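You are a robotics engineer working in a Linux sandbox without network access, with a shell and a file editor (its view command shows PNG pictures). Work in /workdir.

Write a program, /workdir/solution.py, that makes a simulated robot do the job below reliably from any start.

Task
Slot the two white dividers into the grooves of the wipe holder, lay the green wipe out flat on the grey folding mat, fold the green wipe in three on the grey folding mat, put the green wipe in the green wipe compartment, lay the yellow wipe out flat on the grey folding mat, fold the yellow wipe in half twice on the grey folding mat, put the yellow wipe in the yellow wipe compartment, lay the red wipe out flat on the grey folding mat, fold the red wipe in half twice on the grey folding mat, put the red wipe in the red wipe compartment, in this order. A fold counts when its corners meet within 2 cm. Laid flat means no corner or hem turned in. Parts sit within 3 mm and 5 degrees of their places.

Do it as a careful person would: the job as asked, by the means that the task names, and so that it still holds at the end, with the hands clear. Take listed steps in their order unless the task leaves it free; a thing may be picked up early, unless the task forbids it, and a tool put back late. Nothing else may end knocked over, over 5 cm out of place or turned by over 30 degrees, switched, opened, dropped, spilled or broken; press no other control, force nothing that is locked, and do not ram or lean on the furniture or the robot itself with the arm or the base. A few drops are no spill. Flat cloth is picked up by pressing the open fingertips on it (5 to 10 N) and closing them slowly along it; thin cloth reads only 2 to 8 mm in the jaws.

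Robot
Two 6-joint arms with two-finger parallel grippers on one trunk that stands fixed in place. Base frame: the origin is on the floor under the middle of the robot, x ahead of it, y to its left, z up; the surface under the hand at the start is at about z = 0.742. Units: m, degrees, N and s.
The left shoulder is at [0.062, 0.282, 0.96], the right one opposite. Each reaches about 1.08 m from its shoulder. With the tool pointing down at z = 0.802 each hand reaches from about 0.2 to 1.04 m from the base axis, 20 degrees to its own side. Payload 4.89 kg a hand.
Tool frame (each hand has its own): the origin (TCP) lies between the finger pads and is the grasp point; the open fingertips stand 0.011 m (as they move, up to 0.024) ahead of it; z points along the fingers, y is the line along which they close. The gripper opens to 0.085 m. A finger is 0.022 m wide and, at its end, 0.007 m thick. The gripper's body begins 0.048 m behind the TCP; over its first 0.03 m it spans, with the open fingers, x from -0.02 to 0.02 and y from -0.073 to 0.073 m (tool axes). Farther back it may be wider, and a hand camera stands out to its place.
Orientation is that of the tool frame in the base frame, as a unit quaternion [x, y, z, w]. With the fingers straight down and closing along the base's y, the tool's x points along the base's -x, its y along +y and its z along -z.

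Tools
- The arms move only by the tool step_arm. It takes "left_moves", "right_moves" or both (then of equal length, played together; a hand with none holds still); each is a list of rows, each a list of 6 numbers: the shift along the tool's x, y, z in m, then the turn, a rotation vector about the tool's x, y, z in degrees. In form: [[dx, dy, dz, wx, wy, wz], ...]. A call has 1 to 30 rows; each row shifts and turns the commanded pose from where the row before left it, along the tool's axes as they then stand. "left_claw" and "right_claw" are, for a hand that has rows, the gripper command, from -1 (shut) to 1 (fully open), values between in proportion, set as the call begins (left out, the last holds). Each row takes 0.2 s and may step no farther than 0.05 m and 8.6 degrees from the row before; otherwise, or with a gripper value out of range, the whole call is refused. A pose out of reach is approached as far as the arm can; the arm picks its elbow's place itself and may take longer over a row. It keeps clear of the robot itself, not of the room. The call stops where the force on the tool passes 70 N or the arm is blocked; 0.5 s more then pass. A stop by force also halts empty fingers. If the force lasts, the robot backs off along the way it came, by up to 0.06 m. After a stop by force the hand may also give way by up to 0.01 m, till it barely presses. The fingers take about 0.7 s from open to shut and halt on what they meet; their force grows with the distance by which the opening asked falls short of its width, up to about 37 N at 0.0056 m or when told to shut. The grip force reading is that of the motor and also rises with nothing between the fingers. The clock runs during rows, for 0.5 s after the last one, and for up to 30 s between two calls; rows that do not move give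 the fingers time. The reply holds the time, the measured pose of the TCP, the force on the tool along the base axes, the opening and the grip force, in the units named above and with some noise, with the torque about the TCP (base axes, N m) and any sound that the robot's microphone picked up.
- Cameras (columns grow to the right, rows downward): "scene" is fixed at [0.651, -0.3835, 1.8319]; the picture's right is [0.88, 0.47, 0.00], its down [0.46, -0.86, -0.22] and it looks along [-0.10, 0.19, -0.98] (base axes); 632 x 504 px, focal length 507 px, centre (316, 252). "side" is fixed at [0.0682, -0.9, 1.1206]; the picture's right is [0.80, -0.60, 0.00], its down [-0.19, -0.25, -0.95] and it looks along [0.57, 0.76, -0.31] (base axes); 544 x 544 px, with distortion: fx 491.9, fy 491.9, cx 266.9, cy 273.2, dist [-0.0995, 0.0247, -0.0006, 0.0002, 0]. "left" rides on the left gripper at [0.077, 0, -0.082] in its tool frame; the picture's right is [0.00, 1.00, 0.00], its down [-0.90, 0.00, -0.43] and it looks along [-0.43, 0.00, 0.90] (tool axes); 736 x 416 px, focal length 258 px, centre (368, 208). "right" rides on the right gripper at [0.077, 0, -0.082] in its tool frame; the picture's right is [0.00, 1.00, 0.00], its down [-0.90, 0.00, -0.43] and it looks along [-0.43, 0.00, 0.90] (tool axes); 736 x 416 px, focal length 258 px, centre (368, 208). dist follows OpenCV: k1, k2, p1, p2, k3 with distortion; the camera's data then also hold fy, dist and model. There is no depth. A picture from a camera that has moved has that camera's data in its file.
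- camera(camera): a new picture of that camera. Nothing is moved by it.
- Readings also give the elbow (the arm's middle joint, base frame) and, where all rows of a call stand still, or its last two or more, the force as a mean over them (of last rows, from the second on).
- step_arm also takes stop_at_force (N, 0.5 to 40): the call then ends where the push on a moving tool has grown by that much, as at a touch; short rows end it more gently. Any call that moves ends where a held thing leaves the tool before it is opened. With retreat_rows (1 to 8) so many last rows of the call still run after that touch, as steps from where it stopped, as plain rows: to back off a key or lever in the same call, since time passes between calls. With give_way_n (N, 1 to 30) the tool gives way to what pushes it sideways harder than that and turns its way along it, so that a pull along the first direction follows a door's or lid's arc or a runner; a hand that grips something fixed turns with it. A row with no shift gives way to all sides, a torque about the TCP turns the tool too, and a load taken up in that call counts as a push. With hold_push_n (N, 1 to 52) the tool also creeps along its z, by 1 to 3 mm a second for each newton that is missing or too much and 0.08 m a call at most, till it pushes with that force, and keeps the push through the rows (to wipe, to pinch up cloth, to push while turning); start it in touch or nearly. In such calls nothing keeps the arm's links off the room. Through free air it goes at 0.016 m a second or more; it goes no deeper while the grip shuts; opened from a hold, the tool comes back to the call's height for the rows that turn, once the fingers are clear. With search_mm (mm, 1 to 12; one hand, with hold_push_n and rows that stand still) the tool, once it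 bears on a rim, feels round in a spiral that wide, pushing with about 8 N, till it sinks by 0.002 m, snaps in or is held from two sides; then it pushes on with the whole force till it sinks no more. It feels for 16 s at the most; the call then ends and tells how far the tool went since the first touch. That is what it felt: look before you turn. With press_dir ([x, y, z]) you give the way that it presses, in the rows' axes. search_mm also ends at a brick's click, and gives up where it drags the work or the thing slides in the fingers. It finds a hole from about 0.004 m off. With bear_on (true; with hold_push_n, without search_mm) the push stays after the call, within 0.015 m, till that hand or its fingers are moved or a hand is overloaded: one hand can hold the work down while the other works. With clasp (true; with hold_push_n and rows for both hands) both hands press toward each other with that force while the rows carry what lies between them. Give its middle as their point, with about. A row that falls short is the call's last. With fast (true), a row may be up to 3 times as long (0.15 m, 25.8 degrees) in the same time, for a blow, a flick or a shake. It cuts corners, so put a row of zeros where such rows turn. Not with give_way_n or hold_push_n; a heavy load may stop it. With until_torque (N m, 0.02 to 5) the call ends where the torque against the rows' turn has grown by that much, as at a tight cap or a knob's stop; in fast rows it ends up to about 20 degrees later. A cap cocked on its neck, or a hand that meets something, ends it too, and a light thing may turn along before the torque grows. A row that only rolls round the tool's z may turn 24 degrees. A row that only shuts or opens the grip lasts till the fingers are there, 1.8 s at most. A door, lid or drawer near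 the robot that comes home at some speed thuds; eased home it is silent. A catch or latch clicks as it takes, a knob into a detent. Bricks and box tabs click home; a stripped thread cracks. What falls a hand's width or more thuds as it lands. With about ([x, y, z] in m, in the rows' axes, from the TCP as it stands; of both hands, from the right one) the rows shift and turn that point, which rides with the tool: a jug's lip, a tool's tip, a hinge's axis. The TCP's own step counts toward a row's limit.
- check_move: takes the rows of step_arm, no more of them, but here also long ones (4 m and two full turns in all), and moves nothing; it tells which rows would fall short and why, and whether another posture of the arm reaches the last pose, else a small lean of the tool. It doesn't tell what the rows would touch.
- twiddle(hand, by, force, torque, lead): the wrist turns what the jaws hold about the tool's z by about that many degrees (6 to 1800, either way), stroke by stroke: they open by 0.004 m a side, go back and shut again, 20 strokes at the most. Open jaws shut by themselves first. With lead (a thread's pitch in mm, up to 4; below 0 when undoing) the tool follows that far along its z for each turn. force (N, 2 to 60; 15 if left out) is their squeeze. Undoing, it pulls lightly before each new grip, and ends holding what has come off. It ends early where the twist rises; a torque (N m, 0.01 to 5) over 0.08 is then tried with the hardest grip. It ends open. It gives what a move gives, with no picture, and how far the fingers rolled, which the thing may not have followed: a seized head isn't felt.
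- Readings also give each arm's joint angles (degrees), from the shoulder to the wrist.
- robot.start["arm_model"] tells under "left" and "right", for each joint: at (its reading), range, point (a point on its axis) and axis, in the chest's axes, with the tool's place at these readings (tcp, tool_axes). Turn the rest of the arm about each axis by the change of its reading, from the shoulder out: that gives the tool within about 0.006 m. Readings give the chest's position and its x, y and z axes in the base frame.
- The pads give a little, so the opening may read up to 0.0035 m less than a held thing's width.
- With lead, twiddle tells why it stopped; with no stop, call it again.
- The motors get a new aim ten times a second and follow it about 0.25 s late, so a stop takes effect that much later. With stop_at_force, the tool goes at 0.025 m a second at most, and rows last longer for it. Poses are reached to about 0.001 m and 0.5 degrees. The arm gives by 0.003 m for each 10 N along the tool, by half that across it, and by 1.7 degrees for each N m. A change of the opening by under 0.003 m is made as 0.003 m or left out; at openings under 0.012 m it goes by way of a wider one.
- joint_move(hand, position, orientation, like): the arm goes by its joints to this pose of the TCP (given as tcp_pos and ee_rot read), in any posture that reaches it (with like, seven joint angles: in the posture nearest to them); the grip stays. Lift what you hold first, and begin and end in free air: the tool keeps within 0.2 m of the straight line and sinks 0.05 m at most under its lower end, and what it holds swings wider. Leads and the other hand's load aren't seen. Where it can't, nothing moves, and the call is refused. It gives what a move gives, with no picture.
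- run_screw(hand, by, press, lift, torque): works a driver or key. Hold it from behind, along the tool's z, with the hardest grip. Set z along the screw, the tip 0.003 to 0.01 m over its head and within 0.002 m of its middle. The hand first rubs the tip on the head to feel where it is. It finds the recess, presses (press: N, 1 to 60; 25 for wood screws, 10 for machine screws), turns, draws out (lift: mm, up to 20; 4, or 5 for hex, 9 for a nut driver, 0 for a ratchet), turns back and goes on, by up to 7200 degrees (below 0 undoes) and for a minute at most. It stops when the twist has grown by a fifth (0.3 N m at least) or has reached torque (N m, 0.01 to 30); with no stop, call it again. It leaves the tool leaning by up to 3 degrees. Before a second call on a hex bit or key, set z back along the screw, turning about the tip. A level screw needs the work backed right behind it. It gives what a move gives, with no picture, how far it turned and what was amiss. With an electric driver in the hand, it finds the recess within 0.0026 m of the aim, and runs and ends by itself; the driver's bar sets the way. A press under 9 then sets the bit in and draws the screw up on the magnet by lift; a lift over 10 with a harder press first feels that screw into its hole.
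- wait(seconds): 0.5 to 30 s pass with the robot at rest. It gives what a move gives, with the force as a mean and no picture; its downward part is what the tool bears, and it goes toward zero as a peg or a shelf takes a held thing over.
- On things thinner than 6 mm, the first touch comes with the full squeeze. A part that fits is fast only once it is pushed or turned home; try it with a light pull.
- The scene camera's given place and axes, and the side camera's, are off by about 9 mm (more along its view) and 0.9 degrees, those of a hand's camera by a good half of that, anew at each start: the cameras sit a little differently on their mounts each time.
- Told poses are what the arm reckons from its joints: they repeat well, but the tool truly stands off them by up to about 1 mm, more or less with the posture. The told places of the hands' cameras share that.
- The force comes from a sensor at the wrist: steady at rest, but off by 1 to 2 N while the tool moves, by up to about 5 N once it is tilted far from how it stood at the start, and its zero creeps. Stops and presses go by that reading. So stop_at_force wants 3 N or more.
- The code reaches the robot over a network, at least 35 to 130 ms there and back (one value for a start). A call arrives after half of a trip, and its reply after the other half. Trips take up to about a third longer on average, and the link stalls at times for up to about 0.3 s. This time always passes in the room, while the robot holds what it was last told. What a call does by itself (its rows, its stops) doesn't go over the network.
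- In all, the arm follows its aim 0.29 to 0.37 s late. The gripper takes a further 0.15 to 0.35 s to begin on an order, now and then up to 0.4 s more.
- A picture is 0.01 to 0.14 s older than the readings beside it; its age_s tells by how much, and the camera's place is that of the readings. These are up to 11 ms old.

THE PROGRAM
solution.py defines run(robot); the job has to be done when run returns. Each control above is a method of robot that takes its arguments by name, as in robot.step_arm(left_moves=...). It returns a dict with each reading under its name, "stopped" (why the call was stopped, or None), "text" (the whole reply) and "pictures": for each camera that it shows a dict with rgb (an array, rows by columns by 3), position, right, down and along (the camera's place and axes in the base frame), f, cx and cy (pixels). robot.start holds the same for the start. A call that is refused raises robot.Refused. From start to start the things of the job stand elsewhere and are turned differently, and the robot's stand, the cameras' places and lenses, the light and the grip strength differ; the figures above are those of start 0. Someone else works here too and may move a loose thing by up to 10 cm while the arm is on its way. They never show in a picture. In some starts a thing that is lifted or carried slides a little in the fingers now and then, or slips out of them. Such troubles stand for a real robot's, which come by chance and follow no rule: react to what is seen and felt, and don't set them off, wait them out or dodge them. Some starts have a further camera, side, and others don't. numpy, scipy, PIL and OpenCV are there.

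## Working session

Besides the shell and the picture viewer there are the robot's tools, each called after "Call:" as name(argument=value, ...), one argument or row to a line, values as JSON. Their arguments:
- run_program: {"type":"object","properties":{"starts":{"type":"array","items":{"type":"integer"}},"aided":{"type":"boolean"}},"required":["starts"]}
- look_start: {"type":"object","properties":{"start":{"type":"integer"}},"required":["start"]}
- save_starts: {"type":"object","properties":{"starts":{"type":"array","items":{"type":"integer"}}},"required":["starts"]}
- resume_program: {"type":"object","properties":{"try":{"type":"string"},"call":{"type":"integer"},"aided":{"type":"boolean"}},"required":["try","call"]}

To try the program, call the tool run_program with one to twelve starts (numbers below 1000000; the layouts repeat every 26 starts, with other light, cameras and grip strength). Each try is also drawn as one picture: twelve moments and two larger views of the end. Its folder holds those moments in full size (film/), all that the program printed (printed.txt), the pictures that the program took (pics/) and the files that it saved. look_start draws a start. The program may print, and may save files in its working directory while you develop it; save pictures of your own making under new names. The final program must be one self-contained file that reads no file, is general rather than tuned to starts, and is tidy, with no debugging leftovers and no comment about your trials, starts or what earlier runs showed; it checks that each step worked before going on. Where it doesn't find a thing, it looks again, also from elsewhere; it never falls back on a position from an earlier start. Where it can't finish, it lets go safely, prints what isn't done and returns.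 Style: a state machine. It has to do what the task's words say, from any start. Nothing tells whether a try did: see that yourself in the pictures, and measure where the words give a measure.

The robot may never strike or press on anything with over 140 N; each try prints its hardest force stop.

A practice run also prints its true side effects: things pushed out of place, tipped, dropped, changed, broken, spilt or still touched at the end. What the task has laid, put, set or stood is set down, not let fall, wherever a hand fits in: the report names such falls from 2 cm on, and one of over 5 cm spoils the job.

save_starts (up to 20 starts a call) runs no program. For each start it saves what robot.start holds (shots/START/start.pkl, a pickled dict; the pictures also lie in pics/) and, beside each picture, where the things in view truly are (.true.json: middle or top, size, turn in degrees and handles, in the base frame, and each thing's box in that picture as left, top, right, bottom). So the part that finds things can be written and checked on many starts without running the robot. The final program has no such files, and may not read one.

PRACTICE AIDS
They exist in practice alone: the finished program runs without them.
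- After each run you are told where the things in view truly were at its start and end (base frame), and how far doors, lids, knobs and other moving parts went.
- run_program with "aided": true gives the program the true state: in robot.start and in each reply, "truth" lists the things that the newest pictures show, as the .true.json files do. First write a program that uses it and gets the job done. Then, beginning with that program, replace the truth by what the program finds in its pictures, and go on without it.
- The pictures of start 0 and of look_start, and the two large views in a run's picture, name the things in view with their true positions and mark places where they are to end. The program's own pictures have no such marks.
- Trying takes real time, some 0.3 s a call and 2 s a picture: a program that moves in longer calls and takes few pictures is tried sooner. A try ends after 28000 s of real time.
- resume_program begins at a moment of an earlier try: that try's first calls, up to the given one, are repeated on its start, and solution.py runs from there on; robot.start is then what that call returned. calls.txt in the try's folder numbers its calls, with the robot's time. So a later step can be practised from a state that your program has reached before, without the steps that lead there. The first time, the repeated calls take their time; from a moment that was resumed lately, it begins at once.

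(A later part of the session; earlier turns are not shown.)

```bash
cd /workdir; cat src/f_dividers.py src/k_job.py
```

```text
# ---------------------------------------------------------------- dividers

DIVIDER_LENGTH, DIVIDER_THICKNESS, DIVIDER_HEIGHT = 0.164, 0.004, 0.056
RACKED_TOP = 0.808
SEATED_TOP = 0.800
GRIP_DEPTH = 0.028          # fingertips below the divider's top edge
SLOTS = (0.086, -0.086)     # their middles along the line of the grooves
AIMS = ((0.0, 0.0), (0.0, 0.0), (0.002, 0.0), (-0.002, 0.0), (0.0, 0.0015), (0.0, -0.0015))     # off a slot, attempt by attempt


def whiteness(rgb):
    """High on white, low on wood, on black and on coloured things."""
    return 2 * rgb.min(axis=-1) - rgb.max(axis=-1)


def find_dividers(view, holder):
    """Frames (x along the length) of the top edges of the dividers that stand outside the holder."""
    top = whole_table(view, RACKED_TOP, 0.0015)
    ground = view.on_plane(view.project(top.grid), MAT_Z)
    wood = colour_mask(top.rgb, "wood", 0.3) & top.seen
    if not wood.any():
        return []
    on_table = filled(cv2.convexHull(np.argwhere(opened(wood, 3))[:, ::-1])[:, 0], wood.shape)
    tray = Frame(holder.place(HOLDER_MIDDLE), holder.turn)
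    rim = view.on_plane(view.project(top.grid), RIM_Z)
    hidden = [np.all(np.abs(tray.local(p)) < np.add(HOLDER_HALF, 0.003), axis=-1) for p in (ground, rim)]
    level = 0.62 * np.median(top.rgb.max(axis=2)[wood])
    white = (whiteness(top.rgb) > level) & top.seen & on_table & ~hidden[0] & ~hidden[1]
    frames = []
    for outline in outlines(closed(white, 1)):
        corners = top.to_table(cv2.boxPoints(cv2.minAreaRect(outline)))
        along, across = sorted((corners[1] - corners[0], corners[2] - corners[1]), key=np.linalg.norm, reverse=True)
        if 0.85 < np.linalg.norm(along) / DIVIDER_LENGTH < 1.25 and np.linalg.norm(across) < 0.04:
            middle = corners.mean(axis=0)
            away = unit(across) * np.sign(across @ (middle - view.position[:2]))
            middle = middle + away * max(0.0, np.linalg.norm(across) - DIVIDER_THICKNESS) / 2
            frames.append(Frame(middle, wrap(heading(along) - 90, 180) + 90))
    return frames


def trace_sides(view, frame, z):
    """The line of a divider's top edge, exactly, from a picture taken straight above it; or None."""
    image = whiteness(view.rgb)
    along = np.linspace(-0.065, 0.065, 27)
    for reach in (0.008, 0.003):
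        sides = []
        for sign in (-1, 1):
            points = frame.place(np.c_[along, np.full_like(along, sign * DIVIDER_THICKNESS / 2)])
            inward = np.tile(frame.direction((0.0, -sign)), (len(along), 1))
            pixels, found = find_edges(view, image, points, inward, z, reach, 25)
            sides.append((frame.local(view.on_plane(pixels, z)), found))
        found = sides[0][1] & sides[1][1]
        if found.sum() < 12:
            return None
        slope, offset = np.polyfit(*((sides[0][0] + sides[1][0])[found] / 2).T, 1)
        frame = Frame(frame.place((0.0, offset)), frame.turn + np.degrees(slope))
    return frame


def trace_divider(view, frame, z):
    """The same, with the frame's origin midway between the divider's ends."""
    frame = trace_sides(view, frame, z)
    if frame is None:
        return None
    ends = np.array([(-1.0, 0.0), (1.0, 0.0)])
    pixels, found = find_edges(view, whiteness(view.rgb), frame.place(ends * DIVIDER_LENGTH / 2), frame.direction(-ends), z, 0.014, 25)
    ends = view.on_plane(pixels, z)[:, :2]
    log('trace_divider', frame, found, dist(*ends))  #DBG
    if not found.all() or abs(dist(*ends) - DIVIDER_LENGTH) > 0.01:
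        return None
    return Frame(ends.mean(axis=0), frame.turn)


class Dividers:
    """Takes dividers from their rack and slots them into the holder, with the right hand."""
    HAND = "right"
    OPENING = 0.026

    def __init__(self, cell):
        self.cell, self.arms = cell, cell.arms
        self.taken_from = None

    def slot(self, index):
        return Frame(self.cell.holder.place((0.0, SLOTS[index])), self.cell.holder.turn + 90)

    def look_down_on(self, frame, z):
        """A picture from straight above the length of a divider."""
        pose = Pose(at(frame.place((0.008, 0.0)), z + 0.135), frame.turn)
        self.cell.travel({self.HAND: self.arms.within_reach(self.HAND, pose, level=True)})
        return self.cell.look(self.HAND)

    def locate(self):
        """The nearest divider that still stands in the rack."""
        cell, holder = self.cell, self.cell.holder
        for camera, target in (("right", (0.2, 0.0)), ("scene", None), ("right", (0.1, 0.25)), ("right", (0.0, -0.1))):
            pose = cell.parked("right") if target is None else cell.viewpoint("right", holder.place(target), 0.33, 90.0)
            cell.travel({"right": pose, "left": cell.parked("left")})
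            frames = find_dividers(cell.look(camera), holder)
            log('dividers', frames)  #DBG
            for frame in sorted(frames, key=lambda f: dist(f.origin, holder.origin)):
                exact = trace_divider(self.look_down_on(frame, RACKED_TOP), frame, RACKED_TOP)
                if exact:
                    return exact
        raise StepFailed("no standing divider was found")

    def holding(self):
        return 0.001 < self.arms.opening(self.HAND) < 0.008

    def carry(self, path, **options):
        stopped = self.arms.move({self.HAND: path}, **options)
        log('DIV', self.arms.opening(self.HAND), [(t['centre'], t['yaw'], t['tilt']) for t in self.arms.reading.get('truth') or [] if t['name'] == 'white divider'])  #DBG
        if not self.holding():
            raise StepFailed("the divider slipped from the fingers")
        return stopped

    def pick(self, frame):
        hand, arms = self.HAND, self.arms
        grasp = Pose.with_tip(at(frame.origin, RACKED_TOP - GRIP_DEPTH), frame.turn)
        self.cell.travel({hand: grasp.raised(0.045)}, opening=self.OPENING)
        if arms.move({hand: grasp}, stop_at_force=8):
            raise StepFailed("the fingers met something above the divider")
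        arms.grip([hand], 0.0)
        self.taken_from = grasp
        self.carry(grasp.raised(0.052), step=0.015)

    def insert(self, index, attempt):
        """Lowers the divider into its grooves, and lets go only once both its ends are in them."""
        hand, arms, slot = self.HAND, self.arms, self.slot(index)
        seated = Pose.with_tip(at(slot.place(AIMS[attempt % len(AIMS)]), SEATED_TOP - GRIP_DEPTH), slot.turn)
        self.carry([seated.shifted(at(slot.direction((0.0, -0.03)), 0.062)), seated.raised(0.052)], step=0.03, ease=2)
        self.carry(seated.raised(-0.004), stop_at_force=8)
        if arms.aim[hand].pos[2] > seated.pos[2] + 0.011:
            raise StepFailed("the divider does not enter its grooves")
        arms.grip([hand], None, rest=3, hold_push_n=15)
        arms.grip([hand], self.OPENING)
        arms.move({hand: seated.raised(0.06)})

    def is_seated(self, index):
        """Looks whether a divider stands in the slot, then presses both its ends home and feels their height."""
        hand, arms, slot = self.HAND, self.arms, self.slot(index)
        found = trace_sides(self.look_down_on(slot, SEATED_TOP), slot, SEATED_TOP)
        log('seated', found and slot.local(found.origin), TRUTH.get('white divider'))  #DBG
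        if not found or abs(slot.local(found.origin)[1]) > 0.003 or abs(wrap(found.turn - slot.turn)) > 2.5:
            return False
        heights = []
        for along in (-0.055, 0.055):
            top = Pose.with_tip(at(slot.place((along, FINGER / 2)), SEATED_TOP), slot.turn)
            arms.move({hand: top.raised(0.03)}, opening=0.0)
            arms.move({hand: top.raised(-0.008)}, stop_at_force=12)
            heights.append(arms.measured(hand).tip[2])
            arms.move({hand: top.raised(0.03)})
        log('HEIGHTS', np.round(heights, 4))  #DBG
        return np.abs(np.subtract(heights, SEATED_TOP)).max() < 0.003

    def let_go(self):
        """Frees the hand after a mishap. A divider that it still holds goes back where it was taken."""
        hand, arms = self.HAND, self.arms
        if self.holding():
            above = self.taken_from.raised(0.07)
            arms.move({hand: [arms.aim[hand].at_height(above.pos[2]), above]}, step=0.03)
            arms.move({hand: self.taken_from.raised(-0.004)}, stop_at_force=15)
        if arms.opening(hand) < self.OPENING:
            arms.grip([hand], self.OPENING)


# ---------------------------------------------------------------- the job

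class State(Enum):
    SURVEY = auto()
    CHECK_SLOT = auto()
    TAKE_DIVIDER = auto()
    SLOT_DIVIDER = auto()
    INSPECT_WIPE = auto()
    DRAW_OUT = auto()
    SPREAD = auto()
    STROKE = auto()
    FOLD = auto()
    CHECK_FOLD = auto()
    TAKE_CORNER = auto()
    FOLD_AGAIN = auto()
    STOW = auto()
    CHECK_STOWED = auto()
    DONE = auto()
    GIVE_UP = auto()


# How often a state may be entered for one divider or wipe, and where to go on when it fails.
LIMITS = {State.SURVEY: (3, State.SURVEY),
          State.CHECK_SLOT: (10, State.CHECK_SLOT),
          State.TAKE_DIVIDER: (6, State.CHECK_SLOT),
          State.SLOT_DIVIDER: (6, State.CHECK_SLOT),
          State.INSPECT_WIPE: (70, State.INSPECT_WIPE),
          State.DRAW_OUT: (15, State.INSPECT_WIPE),
          State.SPREAD: (25, State.INSPECT_WIPE),
          State.STROKE: (12, State.INSPECT_WIPE),
          State.FOLD: (14, State.INSPECT_WIPE),
          State.CHECK_FOLD: (40, State.INSPECT_WIPE),
          State.TAKE_CORNER: (20, State.INSPECT_WIPE),
          State.FOLD_AGAIN: (14, State.INSPECT_WIPE),
          State.STOW: (8, State.CHECK_FOLD),
          State.CHECK_STOWED: (8, State.CHECK_STOWED)}


class Job:
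    """The state machine. Each state's method does one step and returns the next state."""

    def __init__(self, robot):
        self.cell = Cell(robot)
        self.cloth, self.dividers = Cloth(self.cell), Dividers(self.cell)
        self.slots, self.colours = list(range(len(SLOTS))), list(FOLDS)
        self.visits = Counter()
        self.previous = None
        self.flattener = self.folder = self.sheet = self.grips = None
        self.folds = 0

    def run(self, state=State.SURVEY):
        while state in LIMITS:
            limit, on_failure = LIMITS[state]
            self.visits[state] += 1
            if self.visits[state] > limit:
                break
            log('STATE', state.name, self.colours[:1], round(self.cell.arms.reading['t']))  #DBG
            try:
                following = getattr(self, state.name.lower())()
            except (StepFailed, self.cell.robot.Refused) as failure:
                print(f"{state.name.lower().replace('_', ' ')}: {failure}")
                log('FAILED', failure)  #DBG
                self.free_hands()
                following = on_failure
            self.previous, state = state, following
        self.finish()

    def free_hands(self):
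        try:
            if self.slots:
                self.dividers.let_go()
            else:
                self.cloth.let_go()
        except (StepFailed, self.cell.robot.Refused) as failure:
            print(f"letting go: {failure}")

    def finish(self):
        self.free_hands()
        try:
            self.cell.travel({h: self.cell.parked(h) for h in HANDS})
        except (StepFailed, self.cell.robot.Refused) as failure:
            print(f"parking: {failure}")
        left_over = [f"divider {k + 1}" for k in self.slots] + [f"the {colour} wipe" for colour in self.colours]
        print("Not done: " + ", ".join(left_over) if left_over else "Done.")
        log('END', left_over, round(self.cell.arms.reading['t']))  #DBG

    def next_thing(self):
        self.visits.clear()
        if self.slots:
            return State.TAKE_DIVIDER
        if not self.colours:
            return State.DONE
        self.flattener = Flattener(self.cell, self.cloth, self.colours[0])
        self.folder = Folder(self.cell, self.cloth, self.colours[0])
        return State.INSPECT_WIPE

    def survey(self):
        self.cell.survey()
        return self.next_thing()

    def take_divider(self):
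        self.dividers.pick(self.dividers.locate())
        return State.SLOT_DIVIDER

    def slot_divider(self):
        self.dividers.insert(self.slots[0], self.visits[State.SLOT_DIVIDER] - 1)
        return State.CHECK_SLOT

    def check_slot(self):
        if not self.dividers.is_seated(self.slots[0]):
            return State.TAKE_DIVIDER
        self.slots.pop(0)
        return self.next_thing()

    def find_wipe(self):
        """The wipe's outline: over the mat first, then all over the table, and from close by."""
        cell, colour = self.cell, self.colours[0]
        for hand, place in (("left", (0.0, 0.0)), ("left", (0.1, 0.3)), ("right", (0.05, -0.35)), ("left", (0.3, 0.0))):
            view = cell.look_at(hand, cell.mat.place(place), 0.45)
            shape, whole = wipe_shape(view, colour, cell.holder, cell.mat.origin)
            if whole and dist(shape.middle, cell.mat.origin) < 0.15:
                return shape
            shape, _ = wipe_shape(view, colour, cell.holder, cell.mat.place((0.15, 0.0)), 0.6)
            if shape:
                hand = "left" if cell.mat.local(shape.middle)[1] > -0.1 else "right"
                view = cell.look_at(hand, shape.middle, 0.36, heading(shape.middle - cell.arms.shoulder[hand][:2]))
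                shape, _ = wipe_shape(view, colour, cell.holder, shape.middle, 0.3)
                if shape:
                    return shape
        raise StepFailed(f"the {colour} wipe was not found")

    def inspect_wipe(self):
        mat, shape = self.cell.mat, self.find_wipe()
        dbg_fold(self.cell, self.colours[0], 'look0')  #DBG
        sheet = self.sheet = Sheet(shape)
        on_mat = np.all(np.abs(mat.local(shape.points)) < np.add(MAT_HALF, 0.004))
        log('SHEET', (1000 * sheet.sides).round(), 'miss', (1000 * sheet.missing).round(), 'dent', (1000 * sheet.dents).round(), round(1000 * sheet.skew), on_mat)  #DBG
        if sheet.is_flat() and on_mat and sheet.is_square_to(mat):
            return State.FOLD
        if sheet.is_open() and on_mat and MOST_MISSING <= sheet.missing.max() < 0.035 and self.previous is not State.STROKE:
            return State.STROKE
        if dist(shape.middle, mat.origin) > 0.2 or self.flattener.is_stuck(shape):
            return State.DRAW_OUT
        self.grips = self.flattener.spreading_grips(shape)
        return State.SPREAD if self.grips else State.DRAW_OUT

    def draw_out(self):
        self.flattener.draw_out(self.sheet.shape)
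        return State.INSPECT_WIPE

    def spread(self):
        self.flattener.spread(self.sheet.shape, self.grips)
        return State.INSPECT_WIPE

    def stroke(self):
        self.flattener.stroke_corners(self.sheet)
        return State.INSPECT_WIPE

    def fold(self):
        self.folder.fold(self.sheet)
        self.folds, self.flattener.top_corner = 1, self.folder.top_corner(stowed=False)
        return State.CHECK_FOLD

    def check_fold(self):
        self.sheet = self.folder.measure(self.folds)
        return State.TAKE_CORNER if self.cell.keeper else State.STOW

    def take_corner(self):
        return State.FOLD_AGAIN if self.folder.take_corner(self.sheet) else State.CHECK_FOLD

    def fold_again(self):
        self.folder.fold_in_half_again(self.sheet)
        self.folds = 2
        return State.CHECK_FOLD

    def stow(self):
        self.folder.stow(self.sheet)
        return State.CHECK_STOWED

    def check_stowed(self):
        if not self.folder.is_stowed():
            print(f"the {self.colours[0]} wipe does not lie well in its compartment")
            self.flattener.top_corner = self.folder.top_corner(stowed=True)
            return State.INSPECT_WIPE
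        self.colours.pop(0)
        return self.next_thing()


def run(robot):
    Job(robot).run()
```

```bash
cd /workdir; cat src/j_fold.py
```

```text
# ---------------------------------------------------------------- folding and putting away

# A wipe's size along the mat's x and y, as shares of its side: flat, and after each fold.
IN_THREE = ((1.0, 1.0), (1 / 3, 1.0))
IN_HALF_TWICE = ((1.0, 1.0), (1.0, 1 / 2), (1 / 2, 1 / 2))
FOLDS = {"green": IN_THREE, "yellow": IN_HALF_TWICE, "red": IN_HALF_TWICE}
TABLE_EDGE = -0.19          # along the mat's x
OVERHANG = 0.025            # by so much the end of a halved wipe sticks out, to be taken by its faces
TWO_LAYERS = 0.00215        # the jaws read more than this with two flat layers between them
RIDGE_INSET = 0.015         # a fold is pinched up this far from its ends
LAYING_LEAN = 35            # hands that lean less than this leave a fold standing up


@dataclass(frozen=True)
class Tolerance:
    """By how much a folded wipe may be too small, too large, blunt at a corner, and short in its top layer."""
    small: float
    large: float
    blunt: float
    setback: float


OVERHANGING = Tolerance(0.024, 0.012, 0.0095, 0.017)
ON_MAT = {IN_HALF_TWICE: Tolerance(0.014, 0.0155, 0.0095, 0.016), IN_THREE: Tolerance(0.014, 0.018, 0.012, 0.026)}
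STOWED = {IN_HALF_TWICE: Tolerance(0.020, 0.013, 0.012, 0.018), IN_THREE: Tolerance(0.040, 0.013, 0.0135, 0.042)}


def top_layer_setback(view, z, shape, corners, k):
    """How far from the corner k of the outline the top layer ends, which shows as a sharp line of shade."""
    cell, size, margin = 0.0005, 120, 10
    sides = np.array([unit(corners[(k + way) % 4] - corners[k]) for way in (1, -1)])
    grid = corners[k] + cell * np.dstack(np.meshgrid(range(size), range(size))) @ sides
    shade = np.log(view.sample(view.rgb, lifted(grid, z)).sum(axis=-1) + 10)
    outline = (shape.points - corners[k]) @ np.linalg.inv(sides) / cell + margin
    inside = 1.0 - grown(~filled(outline, (size + 2 * margin,) * 2), 7)[margin:-margin, margin:-margin]
    fine, coarse = (ndimage.gaussian_filter(shade * inside, sigma) / (ndimage.gaussian_filter(inside, sigma) + 1e-6)
                    for sigma in (1.2, 5.0))
    lines, (run, start) = (fine - coarse) * inside, np.meshgrid(np.arange(64), np.arange(90))
    slanted = [np.array([start + slope * run, run + 8]) for slope in np.arange(-1.2, 0.31, 0.05)]
    setbacks = []
    for images in ((lines, inside), (lines.T, inside.T)):
        total, count = (np.array([ndimage.map_coordinates(image, line, order=1).sum(axis=1) for line in slanted]) for image in images)
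        strength = (np.abs(total) / np.sqrt(64 * np.maximum(count, 32))).max(axis=0)
        peaks = (strength > max(0.035, 0.5 * strength.max())) & (strength == ndimage.maximum_filter1d(strength, 9))
        setbacks.append(cell * np.flatnonzero(peaks).max(initial=0))
    return float(np.hypot(*setbacks))


def place_between(near, far, share):
    """Where that share of a flat wipe's side lies; the far hem, which the hands held last, stays a little gathered."""
    return near + (0.5 * (FRINGE + share * WIPE_SIDE) + 0.5 * share * (dist(near, far) + 2 * FRINGE)) * unit(far - near)


def slanted_pose(point, z, inward, opening, turn, lean=45.0):
    """Slanted jaws, one above the other, with the lower pad's end at the point and this high above the mat."""
    angle = np.radians(lean)
    tip = at(point, MAT_Z + z) + max(opening, 0.004) / 2 * at(np.cos(angle) * inward, np.sin(angle))
    pose = Pose.with_tip(tip, wrap(heading(inward) + turn), lean * inward)
    return pose.shifted(tip_shortfall(opening) * pose.axes[:, 2])


class Folder:
    """Folds a wipe that lies flat on the mat and puts it in its compartment.
    A fold is made by pinching up its line with both hands and laying it down to one side."""

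    def __init__(self, cell, cloth, colour):
        self.cell, self.arms, self.cloth, self.colour = cell, cell.arms, cloth, colour
        self.compartment = Frame(cell.holder.place(LABELS[colour]), cell.holder.turn)
        self.in_three = FOLDS[colour] is IN_THREE
        self.side = self.length = WIPE_SIDE
        self.crest = float(np.clip(cell.mat.origin[0] - cell.mat.origin[1] - 0.41, 0.035, 0.12))     # the mat's y of the first fold in half
        self.attempts = 0
        self.misses = 0         # of the overhanging corner
        self.curled_up = False  # it stood too high for the fingers at the last miss
        self.inset = 0.0        # how far from that corner the right hand holds the hems

    def is_true(self, sheet, view, z, folds, frame, tolerance):
        """Whether the wipe looks as it should after so many folds. The frame has its own corners at the far right."""
        corners = sheet.in_frame(frame)
        excess = sheet.size_in(frame) - self.side * np.array(FOLDS[self.colour][folds])[:, None]
        blunt = max(-sheet.shape.depth(corner) for corner in (corners[1:3] if self.cell.keeper else corners))
        setback = max(top_layer_setback(view, z, sheet.shape, corners, k) for k in (range(4) if self.in_three else [1]))
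        log('SIZE', folds, (1000 * excess).round().tolist(), 'blunt %.0f setback %.0f' % (1000 * blunt, 1000 * setback), 'dent', (1000 * sheet.dents).round())  #DBG
        worst = max(-excess.min() / tolerance.small, excess.max() / tolerance.large, sheet.dents.max() / tolerance.blunt,
                    blunt / tolerance.blunt, setback / tolerance.setback)
        return worst < np.interp(self.attempts, (3, 8), (1.0, 1.25))

    def measure(self, folds):
        """The folded wipe's outline, seen from straight above the last fold, which stands up."""
        if self.in_three:
            target, height, yaw = (0.10, 0.0), 0.36, 0.0
        elif folds == 1:
            target, height, yaw = (-0.08, self.crest - 0.07), 0.30, 90.0
        else:
            target, height, yaw = (-0.02, self.crest - 0.07), 0.24, -90.0
        mat, z = self.cell.mat, MAT_Z + 2 * folds * PLY
        view = self.cell.look_at("right", mat.place(target), height, mat.turn + yaw)
        shape, whole = wipe_shape(view, self.colour, self.cell.holder, mat.origin, z=z)
        dbg_fold(self.cell, self.colour, f'look{folds}')  #DBG
        if not whole:
            raise StepFailed("the folded wipe is not in view")
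        sheet, tolerance = Sheet(shape), OVERHANGING if self.cell.keeper else ON_MAT[FOLDS[self.colour]]
        log('OUT', (1000 * mat.local(sheet.in_frame(mat))).round().astype(int).tolist())  #DBG
        if not (sheet.is_square_to(mat) and self.is_true(sheet, view, z, folds, mat, tolerance)):
            raise StepFailed("the fold is not true")
        return sheet

    def fold(self, sheet):
        """Makes the first fold of a flat wipe."""
        self.side, self.length = sheet.sides.mean(), sheet.size_in(self.cell.mat)[0].mean()
        self.attempts, self.misses, self.curled_up = self.attempts + 1, 0, False
        if self.in_three:
            self.fold_in_three(sheet)
        else:
            self.fold_in_half(sheet)

    def fold_in_three(self, sheet):
        """The line a third in from the near hem goes onto the far hem; the near third trails and lies on top."""
        near_right, far_right, far_left, near_left = sheet.in_frame(self.cell.mat)
        way = unit(far_left + far_right - near_left - near_right)
        sides = {"left": (near_left, far_left), "right": (near_right, far_right)}
        grips = {h: Ridge(place_between(near, far, 0.3125) - SIDE[h] * RIDGE_INSET * perp(way), heading(way) - 90 * SIDE[h])
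                 for h, (near, far) in sides.items()}
        self.cloth.pinch(grips, self.colour, sheet.shape)

        def path(lean):
            """It aims a little to the left, since towing the strip draws its top layer to the right."""
            return self.swing(way + 0.025 * perp(way), (0.03, 0.045, 0.0), (0.075, 0.088, 0.0), (0.10, 0.086, 0.2 * lean),
                              (0.135, 0.045, 0.67 * lean), (0.5625 * self.side + 0.007, 0.009, lean))

        lean = next((lean for lean in range(45, 0, -5)
                     if all(self.arms.spare_reach(h, poses[-1]) > 0.04 for h, poses in path(lean).items())), 0)
        log('lean', lean)  #DBG
        self.cloth.carry(path(lean), step=0.018, ease=2)
        self.slip_off({h: way for h in HANDS})
        dbg_now(self.cell, self.colour, 'turned')  #DBG
        if lean < LAYING_LEAN:
            self.pat_down({h: far - SIDE[h] * RIDGE_INSET * perp(way) for h, (_, far) in sides.items()}, way)

    def fold_in_half(self, sheet):
        """The halved wipe is drawn leftward onto the mat, with its near end over the table's edge.
        The left hand keeps hold of that end."""
        arms, mat = self.arms, self.cell.mat
        near_right, far_right, far_left, near_left = sheet.in_frame(mat)
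        near, far = (near_right + near_left) / 2, (far_right + far_left) / 2
        ahead, leftward = unit(far - near), toward(mat.turn + 90)
        self.cloth.pinch({"left": Ridge(near + RIDGE_INSET * ahead, heading(ahead)),
                          "right": Ridge(far - RIDGE_INSET * ahead, heading(ahead))}, self.colour, sheet.shape)
        end = TABLE_EDGE - OVERHANG + RIDGE_INSET
        along = {"left": end, "right": end + dist(arms.aim["left"].tip, arms.aim["right"].tip)}

        def paths(*places):
            """A place is a distance short of the goal, a height and a lean backward."""
            return {h: [Pose.with_tip(at(mat.place((along[h] + 0.3 * short, self.crest - short)), MAT_Z + z), mat.turn, -lean * leftward)
                        for short, z, lean in places] for h in HANDS}

        lean = next((lean for lean in range(45, 0, -5)
                     if all(arms.spare_reach(h, p[0]) > 0.02 for h, p in paths((0.0, 0.008, lean)).items())), 0)
        log('lean', lean)  #DBG
        run = min(self.crest + 0.145, 0.22)
        hung = paths((run, 0.142, 0.0))
        self.cloth.carry({h: [arms.aim[h].raised(0.142)] + hung[h] for h in HANDS}, step=0.035, ease=3)
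        dbg_hang(self.cloth, 'left', 'hung')  #DBG
        self.cloth.carry(paths((run - 0.01, 0.130, 0.0), (0.14, 0.118, 0.0), (0.095, 0.104, 0.1 * lean), (0.04, 0.06, 0.6 * lean), (0.0, 0.008, lean)),
                         step=0.018, ease=2)
        self.slip_off({"right": leftward})
        self.cell.keeper = "left"

    def take_corner(self, sheet):
        """The right hand gets one finger under the hems' corner that overhangs the table, swings it up and shuts on it.
        Tells whether it holds both layers; if not, it has let go again."""
        arms, mat = self.arms, self.cell.mat
        near, far = sheet.in_frame(mat)[:2]
        inward = unit(far - near)
        on_table = (mat.local(far)[0] - TABLE_EDGE) / (inward @ toward(mat.turn))
        overhang = self.length - on_table
        log('OVER', round(1000 * overhang), round(1000 * (TABLE_EDGE - mat.local(near)[0])), round(1000 * self.length), round(1000 * self.side))  #DBG
        if not 0.01 < overhang < 0.04:
            raise StepFailed("the wipe does not overhang the table as it should")
        brink = far - on_table * inward + 0.018 * perp(inward)

        def pose(out, z, opening=FULL_OPENING):
            return slanted_pose(brink - out * inward, z, inward, opening, 90)

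        self.cloth.approach({"right": pose(overhang + 0.008, -0.012)}, FULL_OPENING, self.colour, sheet.shape)
        arms.move({"right": pose(0.005, -0.044)}, step=0.014, rest=1)
        swing = [pose(max(out * overhang, 0.005), max(z * overhang, -0.044)) for out, z in ((0.1, -1.35), (0.38, -0.6), (0.25, 0.08))]
        top = (0.25 * overhang - 0.005, 0.004 if self.curled_up else 0.014)
        arms.move({"right": swing + [pose(*top)]}, step=0.009)
        if P['snaps']: snap(self.cell.robot, 'right')  #DBG
        for opening in (0.05, 0.024):
            arms.move({"right": pose(*top, opening)}, opening=opening, rest=2)
        if P['snaps']: snap(self.cell.robot, 'right')  #DBG
        arms.grip(["right"], 0.0, rest=1)
        if P['snaps']: snap(self.cell.robot, 'right')  #DBG
        log('PINCH', 'face', arms.opening('right'), arms.opening('left'))  #DBG
        dbg_now(self.cell, self.colour, 'pinched')  #DBG
        self.inset = overhang - 0.005
        if arms.opening("right") > TWO_LAYERS:
            return True
        self.misses += 1
        self.curled_up = arms.opening("right") < HELD and not self.curled_up
        arms.move({"right": pose(*top, 0.04)}, opening=0.04, rest=2)
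        arms.move({"right": [pose(overhang + 0.008, 0.0, 0.04), pose(overhang + 0.02, 0.06, 0.04)]}, step=0.012)
        if self.misses > 2:
            raise StepFailed("the fingers did not catch the corner")
        return False

    def fold_in_half_again(self, sheet):
        """Both hands turn the near end over onto the far one: the left holds it by the first fold, the right by the hems."""
        arms = self.arms
        near_right, far_right, far_left, near_left = sheet.in_frame(self.cell.mat)
        way = unit(far_left + far_right - near_left - near_right)
        starts = {h: arms.aim[h].tip[:2] for h in HANDS}
        goals = {h: starts[h] + ((far - starts[h]) @ way - inset) * way - 0.003 * perp(way)
                 for h, far, inset in (("left", far_left, RIDGE_INSET + 0.003), ("right", far_right, self.inset))}

        def tip(hand, share, z):
            return at(starts[hand] + share * (goals[hand] - starts[hand]), MAT_Z + z)

        def hems(share, z, lean):
            return Pose.with_tip(tip("right", share, z), heading(way) + 90, lean * way)

        def fold(share, z, roll, back, lean):
            return Pose.with_tip(tip("left", share, z), heading(way) + roll, -back * way - lean * perp(way))

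        lean = next((lean for lean in range(45, 0, -5) if arms.spare_reach("right", hems(1.1, 0.02, -lean)) > 0.02), 0)
        roll = next((roll for roll in range(180, 120, -2) if arms.spare_reach("left", fold(1.0, 0.011, roll, 0.0, 55.0)) > 0.015), 120)
        log('lean', lean, 'roll', roll)  #DBG
        arc = ((0.15, 0.055), (0.33, 0.095), (0.5, 0.105), (0.71, 0.085), (0.89, 0.04), (1.0, 0.011))
        leans = (30.0, 10.0, 0.0, -0.25 * lean, -0.67 * lean, -lean)
        turns = ((28.0, 20.0, 42.0), (58.0, 18.0, 56.0), (88.0, 8.0, 64.0), (115.0, 0.0, 64.0), (0.9 * roll, 0.0, 60.0), (roll, 0.0, 55.0))
        self.cloth.carry({"right": [hems(*place, lean) for place, lean in zip(arc, leans)],
                          "left": [fold(*place, *turn) for place, turn in zip(arc, turns)]}, step=0.018, ease=2)
        dbg_now(self.cell, self.colour, 'placed')  #DBG
        if P['snaps']: snap(self.cell.robot, 'right', None); snap(self.cell.robot, 'left', None)  #DBG
        self.cell.keeper = None
        self.slip_off({"right": way, "left": perp(way)})

    def swing(self, way, *places):
        """Paths for both hands; a place is a distance along `way`, a height and a lean backward."""
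        return {h: [Pose.with_tip(at(here.tip[:2] + along * way, MAT_Z + z), here.yaw, np.asarray(here.lean) - lean * way)
                    for along, z, lean in places] for h, here in self.arms.aim.items()}

    def slip_off(self, ways):
        """Opens the leaning jaws and draws them off over the edge that they held."""
        arms = self.arms
        arms.move({h: arms.aim[h].raised(0.005) for h in ways}, opening=0.016, rest=1)
        arms.move({h: [arms.within_reach(h, arms.aim[h].shifted(at(ahead * way, up))) for ahead, up in ((0.025, 0.012), (0.035, 0.06))]
                   for h, way in ways.items()}, step=0.015)

    def pat_down(self, ends, way):
        """The shut fingers come from behind, tip over the ends of a fold that stands up and press them."""
        arms = self.arms

        def poses(*places):
            return {h: [arms.within_reach(h, Pose.with_tip(at(end - back * way, MAT_Z + 3 * PLY + up), arms.aim[h].yaw))
                        for back, up in places] for h, end in ends.items()}

        arms.move(poses((0.040, 0.05), (0.036, 0.020)), opening=0.0, step=0.025)
        arms.move(poses((0.022, 0.014), (0.014, 0.008), (0.009, 0.002)), step=0.009, rest=1)
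        arms.move(poses((0.009, 0.05)), step=0.025)

    def stow(self, sheet):
        if self.in_three:
            self.stow_strip(sheet)
        else:
            self.stow_square(sheet)

    def inside(self, yaw, *places):
        """Poses with the fingertips at places in the compartment's frame."""
        return [Pose.with_tip(at(self.compartment.place((x, y)), z), self.compartment.turn + yaw) for x, y, z in places]

    def stow_strip(self, sheet):
        """The right hand gathers the strip's right end, with a bite long enough for all three layers to buckle,
        and tows it over the wall into its compartment."""
        arms, bite = self.arms, 0.055
        near_right, far_right, far_left, near_left = sheet.in_frame(self.cell.mat)
        right, left = (near_right + far_right) / 2, (near_left + far_left) / 2
        grip = Grip(right, unit(left - right), heading(left - right) - 90, 3, bite=bite)
        self.cloth.pinch({"right": self.cloth.fitted("right", grip) or grip}, self.colour, sheet.shape)
        dbg_now(self.cell, self.colour, 'pinched')  #DBG
        aside = -0.4 * np.clip(self.compartment.local(left)[0], -0.05, 0.05)      # steering wide brings the tail into line
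        y = bite - 0.153
        self.cloth.carry({"right": [arms.aim["right"].raised(0.06)]}, step=0.025, ease=2)
        dbg_now(self.cell, self.colour, 'pinched up')  #DBG
        self.cloth.carry({"right": self.inside(0.0, (aside, 0.21, RIM_Z + 0.045), (0.75 * aside, 0.11, RIM_Z + 0.043))}, step=0.025, ease=2)
        self.cell.look('left'); self.cell.look('scene'); dbg_fold(self.cell, self.colour, 'midtow')  #DBG
        self.cloth.carry({"right": self.inside(0.0, (0.5 * aside, y + 0.10, RIM_Z + 0.04), (0.0, y + 0.045, RIM_Z + 0.005),
                                               (0.0, y, FLOOR_Z + 0.008))}, step=0.025, ease=2)
        dbg_now(self.cell, self.colour, 'laid')  #DBG
        if P['snaps']: snap(self.cell.robot, 'right')  #DBG
        arms.grip(["right"], 0.07)
        if P['snaps']: snap(self.cell.robot, 'right')  #DBG
        arms.move({"right": self.inside(0.0, (0.0, y - 0.01, FLOOR_Z + 0.03), (0.0, y - 0.01, FLOOR_Z + 0.08))}, step=0.014)

    def stow_square(self, sheet):
        """The right hand takes the square by its last fold, hangs it outside the compartment and draws it in over the wall."""
        arms, bite = self.arms, 0.045
        near_right, far_right, far_left, near_left = sheet.in_frame(self.cell.mat)
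        nose = (near_right + near_left) / 2
        inward = unit(sheet.middle - nose)
        grip = Grip(nose, inward, heading(inward) - 90, 4, bite=bite, tug=0.006)
        self.cloth.pinch({"right": self.cloth.fitted("right", grip) or grip}, self.colour, sheet.shape)
        dbg_now(self.cell, self.colour, 'pinched')  #DBG
        if P['snaps']: snap(self.cell.robot, 'right')  #DBG
        here, yaw = arms.aim["right"], 90.0

        def places(*places):
            return self.inside(yaw, *[(x, 0.0, z) for x, z in places])

        lifted = [Pose.with_tip(at(here.tip[:2] + 0.02 * inward, MAT_Z + 0.06), here.yaw, 0.4 * np.asarray(here.lean)),
                  Pose.with_tip(at(here.tip[:2] + 0.06 * inward, RIM_Z + 0.16), here.yaw)]
        self.cloth.carry({"right": lifted + places((-0.13, RIM_Z + 0.16))}, step=0.035, ease=3)
        dbg_hang(self.cloth, 'right', 'high %.4f' % self.arms.opening('right'))  #DBG
        if P['snaps']: snap(self.cell.robot, 'right', None)  #DBG
        self.cloth.carry({"right": places((-0.13, RIM_Z + 0.09), (-0.06, RIM_Z + 0.08), (0.04 - bite, RIM_Z + 0.035),
                                          (0.063 - bite, FLOOR_Z + 0.008))}, step=0.022, ease=2)
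        if P['snaps']: snap(self.cell.robot, 'right')  #DBG
        dbg_now(self.cell, self.colour, 'laid')  #DBG
        arms.grip(["right"], 0.03)
        arms.move({"right": places((0.063 - bite, FLOOR_Z + 0.035), (0.063 - bite, FLOOR_Z + 0.08))}, step=0.014)

    def is_stowed(self):
        """Whether the wipe lies folded within the walls of its compartment."""
        place, z = Frame(self.compartment.origin, self.compartment.turn + 180), FLOOR_Z + 0.005
        view = self.cell.look_at("right", place.origin, 0.33 if self.in_three else 0.28)
        dbg_fold(self.cell, self.colour, 'STOWED')  #DBG
        shape, whole = wipe_shape(view, self.colour, self.cell.holder, place.origin, 0.25, z)
        if not whole:
            return False
        beyond = (np.abs(place.local(shape.points)) - COMPARTMENT_HALF[self.colour]).max()
        log('BEYOND', round(1000 * beyond), (1000 * place.local(shape.middle)).round())  #DBG
        return self.is_true(Sheet(shape), view, z, -1, place, STOWED[FOLDS[self.colour]]) and beyond < 0.006

    def top_corner(self, stowed):
        """The way from the folded wipe's middle to a free corner of its top layer."""
        return toward(self.cell.mat.turn + (135 if stowed or self.in_three else -45))
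```

```bash
cd /workdir; cat src/h_cloth.py; cat dev/e52.py dev/full.py dev/load.py build.sh
```

```text
# ---------------------------------------------------------------- handling cloth

PLY = 0.001                 # thickness of one layer
BITE = 0.034                # how much cloth a pinch gathers at a hem
PINCH_OPENING = 0.039
HELD = 0.0005               # the jaws read more than this with cloth between them
JAMMED = 0.0055             # and more than this where the gathered cloth stands crosswise between them


def tip_shortfall(opening):
    """How far the fingertips stand back from their shut position at this opening."""
    return 0.0567 - np.sqrt(0.057 ** 2 - (opening / 2 - 0.006) ** 2)


def spreading_lean(apart):
    """Hands that work close together lean away from each other."""
    return float(np.interp(apart, (0.10, 0.23), (30.0, 0.0)))


@dataclass(frozen=True)
class Grip:
    """A pinch across an edge of a wipe. The inner finger stays where it is set down on the cloth;
    the outer one runs along the ground and gathers all layers against it."""
    edge: np.ndarray
    inward: np.ndarray
    yaw: float
    layers: int = 1
    lean: float = 0.0       # about the closing line, the fingers pointing along the yaw
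    ground: float = MAT_Z
    bite: float = BITE
    tug: float = 0.0        # so far the inner finger first draws the top layer inward, which curls a fold up
    hover = 0.003

    @property
    def opening(self):
        return self.bite + 0.005 + self.tug

    @property
    def push(self):
        return (7.0, 7.0, 10.0, 15.0, 15.0)[self.layers]

    @property
    def drift(self):
        return at(self.tug * self.inward, 0.0)

    @property
    def stages(self):
        if self.layers < 3:
            return 0.026, 0.013, 0.0
        return tuple(np.linspace(self.opening, 0.014, round(self.bite / 0.01) + 1)[0 if self.tug else 1:])

    def pose(self, opening):
        """The hand tilts as it shuts, so that the outer finger stays down."""
        gap = max(opening, 0.006)
        rise = (1.0, 2.0, 1.5, 3.5, 2.5)[self.layers] * PLY
        if self.layers == 4: rise = P.get('rise', 2.5) * PLY  #DBG
        slope = rise / ((self.opening if self.layers < 2 else gap) + FINGER)
        height = self.ground + slope * (gap / 2 + FINGER) + 0.011 * abs(np.sin(np.radians(self.lean)))
        lean = np.degrees(np.arcsin(slope)) * self.inward + self.lean * toward(self.yaw)
        pose = Pose.with_tip(at(self.edge + (self.bite - gap / 2) * self.inward, height), self.yaw, lean)
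        return pose.shifted(tip_shortfall(opening) * pose.axes[:, 2])


@dataclass(frozen=True)
class Ridge:
    """A pinch on the line of a fold, which runs along the yaw. Both fingers draw the cloth in and raise it."""
    middle: np.ndarray
    yaw: float
    opening, hover, push, drift, stages = 0.045, 0.004, 7.0, (0.0, 0.0, 0.0), (0.0343, 0.0237, 0.013)

    def pose(self, opening):
        pose = Pose.with_tip(at(self.middle, MAT_Z), self.yaw)
        return pose.shifted(tip_shortfall(opening) * pose.axes[:, 2])


class Cloth:
    """What the hands do with a wipe."""

    def __init__(self, cell):
        self.cell, self.arms = cell, cell.arms

    def fitted(self, hand, grip):
        """The grip, leaned as far as the arm's reach asks for; None if it is out of reach."""
        out = np.sign((grip.edge - self.arms.shoulder[hand][:2]) @ toward(grip.yaw))
        for extra in range(0, 31, 3):
            leaned = replace(grip, lean=grip.lean + out * extra)
            pose = leaned.pose(grip.opening)
            if min(self.arms.spare_reach(hand, p) for p in (pose, pose.raised(0.045))) > 0.01:
                return leaned
            if out * grip.lean < 0:
                break
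        return None

    def holds(self, hands):
        return all(self.arms.opening(h) > HELD for h in hands)

    def approach(self, poses, opening, colour, shape):
        """Brings the hands down to their poses, after a last look whether the wipe still lies as `shape` has it."""
        self.cell.travel(self.cell.make_room({h: pose.raised(0.042) for h, pose in poses.items()}), opening=opening)
        if has_moved(self.cell.look(next(iter(poses))), colour, shape):
            raise StepFailed("the wipe has been moved")
        if self.arms.move(poses, step=0.022):
            raise StepFailed("a hand met something above the wipe")

    def pinch(self, grips, colour, shape):
        opening = max(grip.opening for grip in grips.values())
        self.approach({h: grip.pose(opening).raised(grip.hover) for h, grip in grips.items()}, opening, colour, shape)
        self.gather(grips)

    def gather(self, grips):
        """Presses the open fingertips on the cloth and closes them slowly along it."""
        arms, kind = self.arms, max(grips.values(), key=lambda grip: grip.push)
        poses = {h: grip.pose(kind.opening) for h, grip in grips.items()}
        arms.grip(grips, None, rest=2, hold_push_n=kind.push)
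        for opening in kind.stages:
            if kind.stages[-1]: dbg_stage(self, grips)  #DBG
            lift = {h: arms.aim[h].pos[2] - poses[h].pos[2] for h in grips}
            poses = {h: grip.pose(opening).shifted(grip.drift) for h, grip in grips.items()}
            arms.move({h: poses[h].raised(lift[h]) for h in grips}, opening=opening, hold_push_n=kind.push)
        if kind.stages[-1]:
            dbg_stage(self, grips)  #DBG
            arms.move({h: arms.aim[h].raised(0.0003 * kind.push) for h in grips})
            arms.grip(grips, 0.0)
        else:
            self.settle(grips)
        log('PINCH', [(h[0], getattr(g, 'layers', 'R'), round(getattr(g, 'lean', 0)), arms.opening(h)) for h, g in grips.items()])  #DBG
        if not self.holds(grips):
            raise StepFailed("the pinch did not catch the wipe")

    def settle(self, hands):
        """Shuts the jaws firmly; where the gathered cloth jams them, they ease and shut again."""
        arms = self.arms
        if max(arms.opening(h) for h in hands) > 0.003:
            arms.grip(hands, 0.0)
        jammed = [h for h in hands if arms.opening(h) > JAMMED]
        if jammed:
            arms.grip(jammed, max(arms.opening(h) for h in jammed) + 0.006)
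            arms.grip(jammed, 0.0)

    def carry(self, paths, **options):
        """Leads the holding hands through their poses."""
        arms = self.arms
        stopped = arms.move({h: [arms.within_reach(h, p) for p in path] for h, path in paths.items()}, **options)
        if not self.holds(paths):
            raise StepFailed("the wipe slipped from the fingers")
        short = max(dist(arms.measured(h).tip, path[-1].tip) for h, path in paths.items())
        if (stopped or short > 0.02) and "stop_at_force" not in options:
            raise StepFailed("a hand was held up on its way")

    def smooth_off(self, ways, layers):
        """Lets go, and strokes the gathered edge flat with the hind finger."""
        arms, opening = self.arms, 0.05
        arms.grip(ways, opening)
        paths = {}
        for h, way in ways.items():
            here = arms.aim[h]
            level = here.raised(MAT_Z + (layers + 3.5) * PLY - tip_shortfall(opening) - here.tip[2])
            reach = opening / 2 + BITE + 0.006
            paths[h] = [level, level.shifted(at(reach * way, 0.0)), level.shifted(at(reach * way, 0.05))]
        arms.move({h: [arms.within_reach(h, p, level=True) for p in path] for h, path in paths.items()}, step=0.014)

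    def draw_out(self, hand):
        """Hangs the wipe from one hand and lays it out aslant across the mat."""
        mat, here = self.cell.mat, self.arms.aim[hand]
        start, end = mat.place((-0.15, -0.10)), mat.place((0.11, 0.15))
        way = unit(end - start)
        yaw = heading(way) - 90
        self.carry({hand: [Pose.with_tip(at(here.tip, MAT_Z + 0.32), here.yaw),
                           Pose.with_tip(at(start, MAT_Z + 0.39), yaw)]}, ease=4)
        self.carry({hand: [Pose.with_tip(at(start, MAT_Z + 0.33), yaw),
                           Pose.with_tip(at(end, MAT_Z + 0.010), yaw)]}, step=0.04, ease=4)
        self.smooth_off({hand: way}, 4)

    def spread(self):
        """Hangs the wipe taut between both hands and draws it over the table's edge onto the mat."""
        mat, arms = self.cell.mat, self.arms

        def poses(width, lean, *places):
            middle = 0.012 + max(0.0, width / 2 - 0.13)
            yaws = {h: mat.turn - 90 * SIDE[h] for h in HANDS}
            return {h: [Pose.with_tip(at(mat.place((x, middle + SIDE[h] * width / 2)), MAT_Z + z), yaws[h],
                                      lean * toward(yaws[h])) for x, z in places] for h in HANDS}

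        width = dist(arms.aim["left"].tip, arms.aim["right"].tip)
        lean = spreading_lean(width)
        paths = poses(width, lean, (-0.12, 0.30), (-0.215, 0.30))
        self.carry({h: [arms.aim[h].raised(0.10)] + paths[h] for h in HANDS}, ease=3)
        self.carry(poses(0.37, lean, (-0.215, 0.30)), step=0.01, stop_at_force=3)
        width = dist(arms.aim["left"].tip, arms.aim["right"].tip) - 0.006
        log('width', round(width, 3))  #DBG
        self.carry(poses(width, spreading_lean(width), (-0.215, 0.20), (-0.08, 0.12), (0.105, 0.006)), step=0.035, ease=4)
        self.smooth_off({h: toward(mat.turn) for h in HANDS}, 1)

    def stroke(self, hand, start, end):
        """Strokes just above the cloth with the shut fingers, which lays down what stands up."""
        yaw = wrap(heading(end - start) + 90, 180)
        first, last = (Pose.with_tip(at(p, MAT_Z + 3.5 * PLY), yaw) for p in (start, end))
        path = [self.arms.within_reach(hand, p) for p in (first.raised(0.04), first, last, last.raised(0.04))]
        self.cell.travel(self.cell.make_room({hand: path[0]}), opening=0.0)
        self.arms.move({hand: path[1:]}, step=0.016)

    def let_go(self):
        """Frees the hands after a mishap. A wipe that hangs from a hand is laid on the mat first."""
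        arms, self.cell.keeper = self.arms, None
        holding = [h for h in HANDS if HELD < arms.opening(h) < 0.02 and arms.aim[h].tip[2] > MAT_Z + 0.03]
        for hand in HANDS:
            if hand not in holding[:1] and arms.opening(hand) < 0.03:
                arms.grip([hand], PINCH_OPENING)
        if holding:
            hand, other = holding[0], OTHER[holding[0]]
            arms.move({other: arms.within_reach(other, arms.aim[other].shifted((0.0, 0.06 * SIDE[other], 0.06)))})
            self.cell.travel({other: self.cell.parked(other)})
            self.draw_out(hand)

DROPS = {300: ((0.165, 0, 0), (0.10, 0, 0)), 301: ((0.15, 0, 0), (0.06, 12, 0)), 302: ((0.139, 0, 0), (0.03, 0, 0)), 303: ((0.125, 0, 0), (0.19, 0, 0)),
         304: ((0.11, 15, 0), (0.005, 0, 0)), 305: ((0.09, -15, 0), (0.145, 0, 0)), 306: ((0.07, 0, 0), (0.13, -12, 0)), 307: ((0.05, 12, 20), (0.205, 0, 0)),
         308: ((0.03, -15, 0), (0.16, 0, 0)), 309: ((0.012, 0, 0), (0.08, 0, 0)), 310: ((0.135, 0, 8), (0.045, 0, 0)), 311: ((0.10, 8, -15), (0.175, 0, 0))}
VIEWS = (((0.10, 0.0), 0.38, 0.0), ((0.0, 0.0), 0.40, 90.0), ((0.2, 0.0), 0.40, 90.0))
def run(robot):
    cell = Cell(robot); cell.survey(); D = Dividers(cell); arms, holder = cell.arms, cell.holder
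    for n, (x, lean, turn) in enumerate(DROPS[start_number()]):
        for t, h, yaw in VIEWS: cell.look_at('right', holder.place(t), h, yaw)
        log('BEFORE', NLOOK[0])
        D.pick(D.locate())
        here = arms.aim['right']; x0 = holder.local(here.pos)[0]; slot = D.slot(n)
        def pose(x):
            s = (x0 - x) / (x0 - 0.03)
            return Pose.with_tip(at(holder.place((x, min(s, 1) * SLOTS[n])), 0.833), slot.turn + turn, (lean, 0.0))
        arms.move({'right': pose(min(x + 0.02, x0))}, step=0.03)
        arms.move({'right': pose(x - 0.04)}, step=0.03, opening=0.02)
        for t, h, yaw in VIEWS: cell.look_at('right', holder.place(t), h, yaw)
        log('AFTER', NLOOK[0], [(holder.local(np.array(t['centre'])).round(3).tolist(), t['centre'][2], t['yaw'], t['tilt'], t['foot_top_z']) for t in TRUTH['white divider']])
run = guarded(run)

UNTIL = 1000
_next, _inspect = Job.next_thing, Job.inspect_wipe
def _nt(self):
    P['colour'] = self.colours[0] if self.colours else None
    return _next(self)
def _in(self):
    if self.cell.arms.reading['t'] > UNTIL: return State.DONE
    return _inspect(self)
Job.next_thing, Job.inspect_wipe = _nt, _in
run = guarded(run)
_m = Folder.is_true
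def _t(self, *a):
    ok = _m(self, *a); log('VERDICT', ok)
    return ok
Folder.is_true = _t
import sys,pickle,glob,json,os
sys.path.insert(0,'/workdir/dev')
from mont import montage
for f in ['a_head','dbg']+[os.path.basename(p)[:-3] for p in sorted(glob.glob('/workdir/src/[b-z]_*.py'))]:
    exec(compile(open(f'/workdir/src/{f}.py').read(),f,'exec'))
def log(*a): print(*a)
def start_truth(i):
    T={}
    for c in ('scene','left','right'):
        for t in json.load(open(f'/workdir/shots/{i}/pics/000_{c}.true.json'))['things']: T.setdefault(t['name'],t)
    return T
#!/bin/bash
# usage: build.sh files...
cat src/a_head.py src/dbg.py src/b_motion.py "$@" > solution.py && python3 -m py_compile solution.py
```

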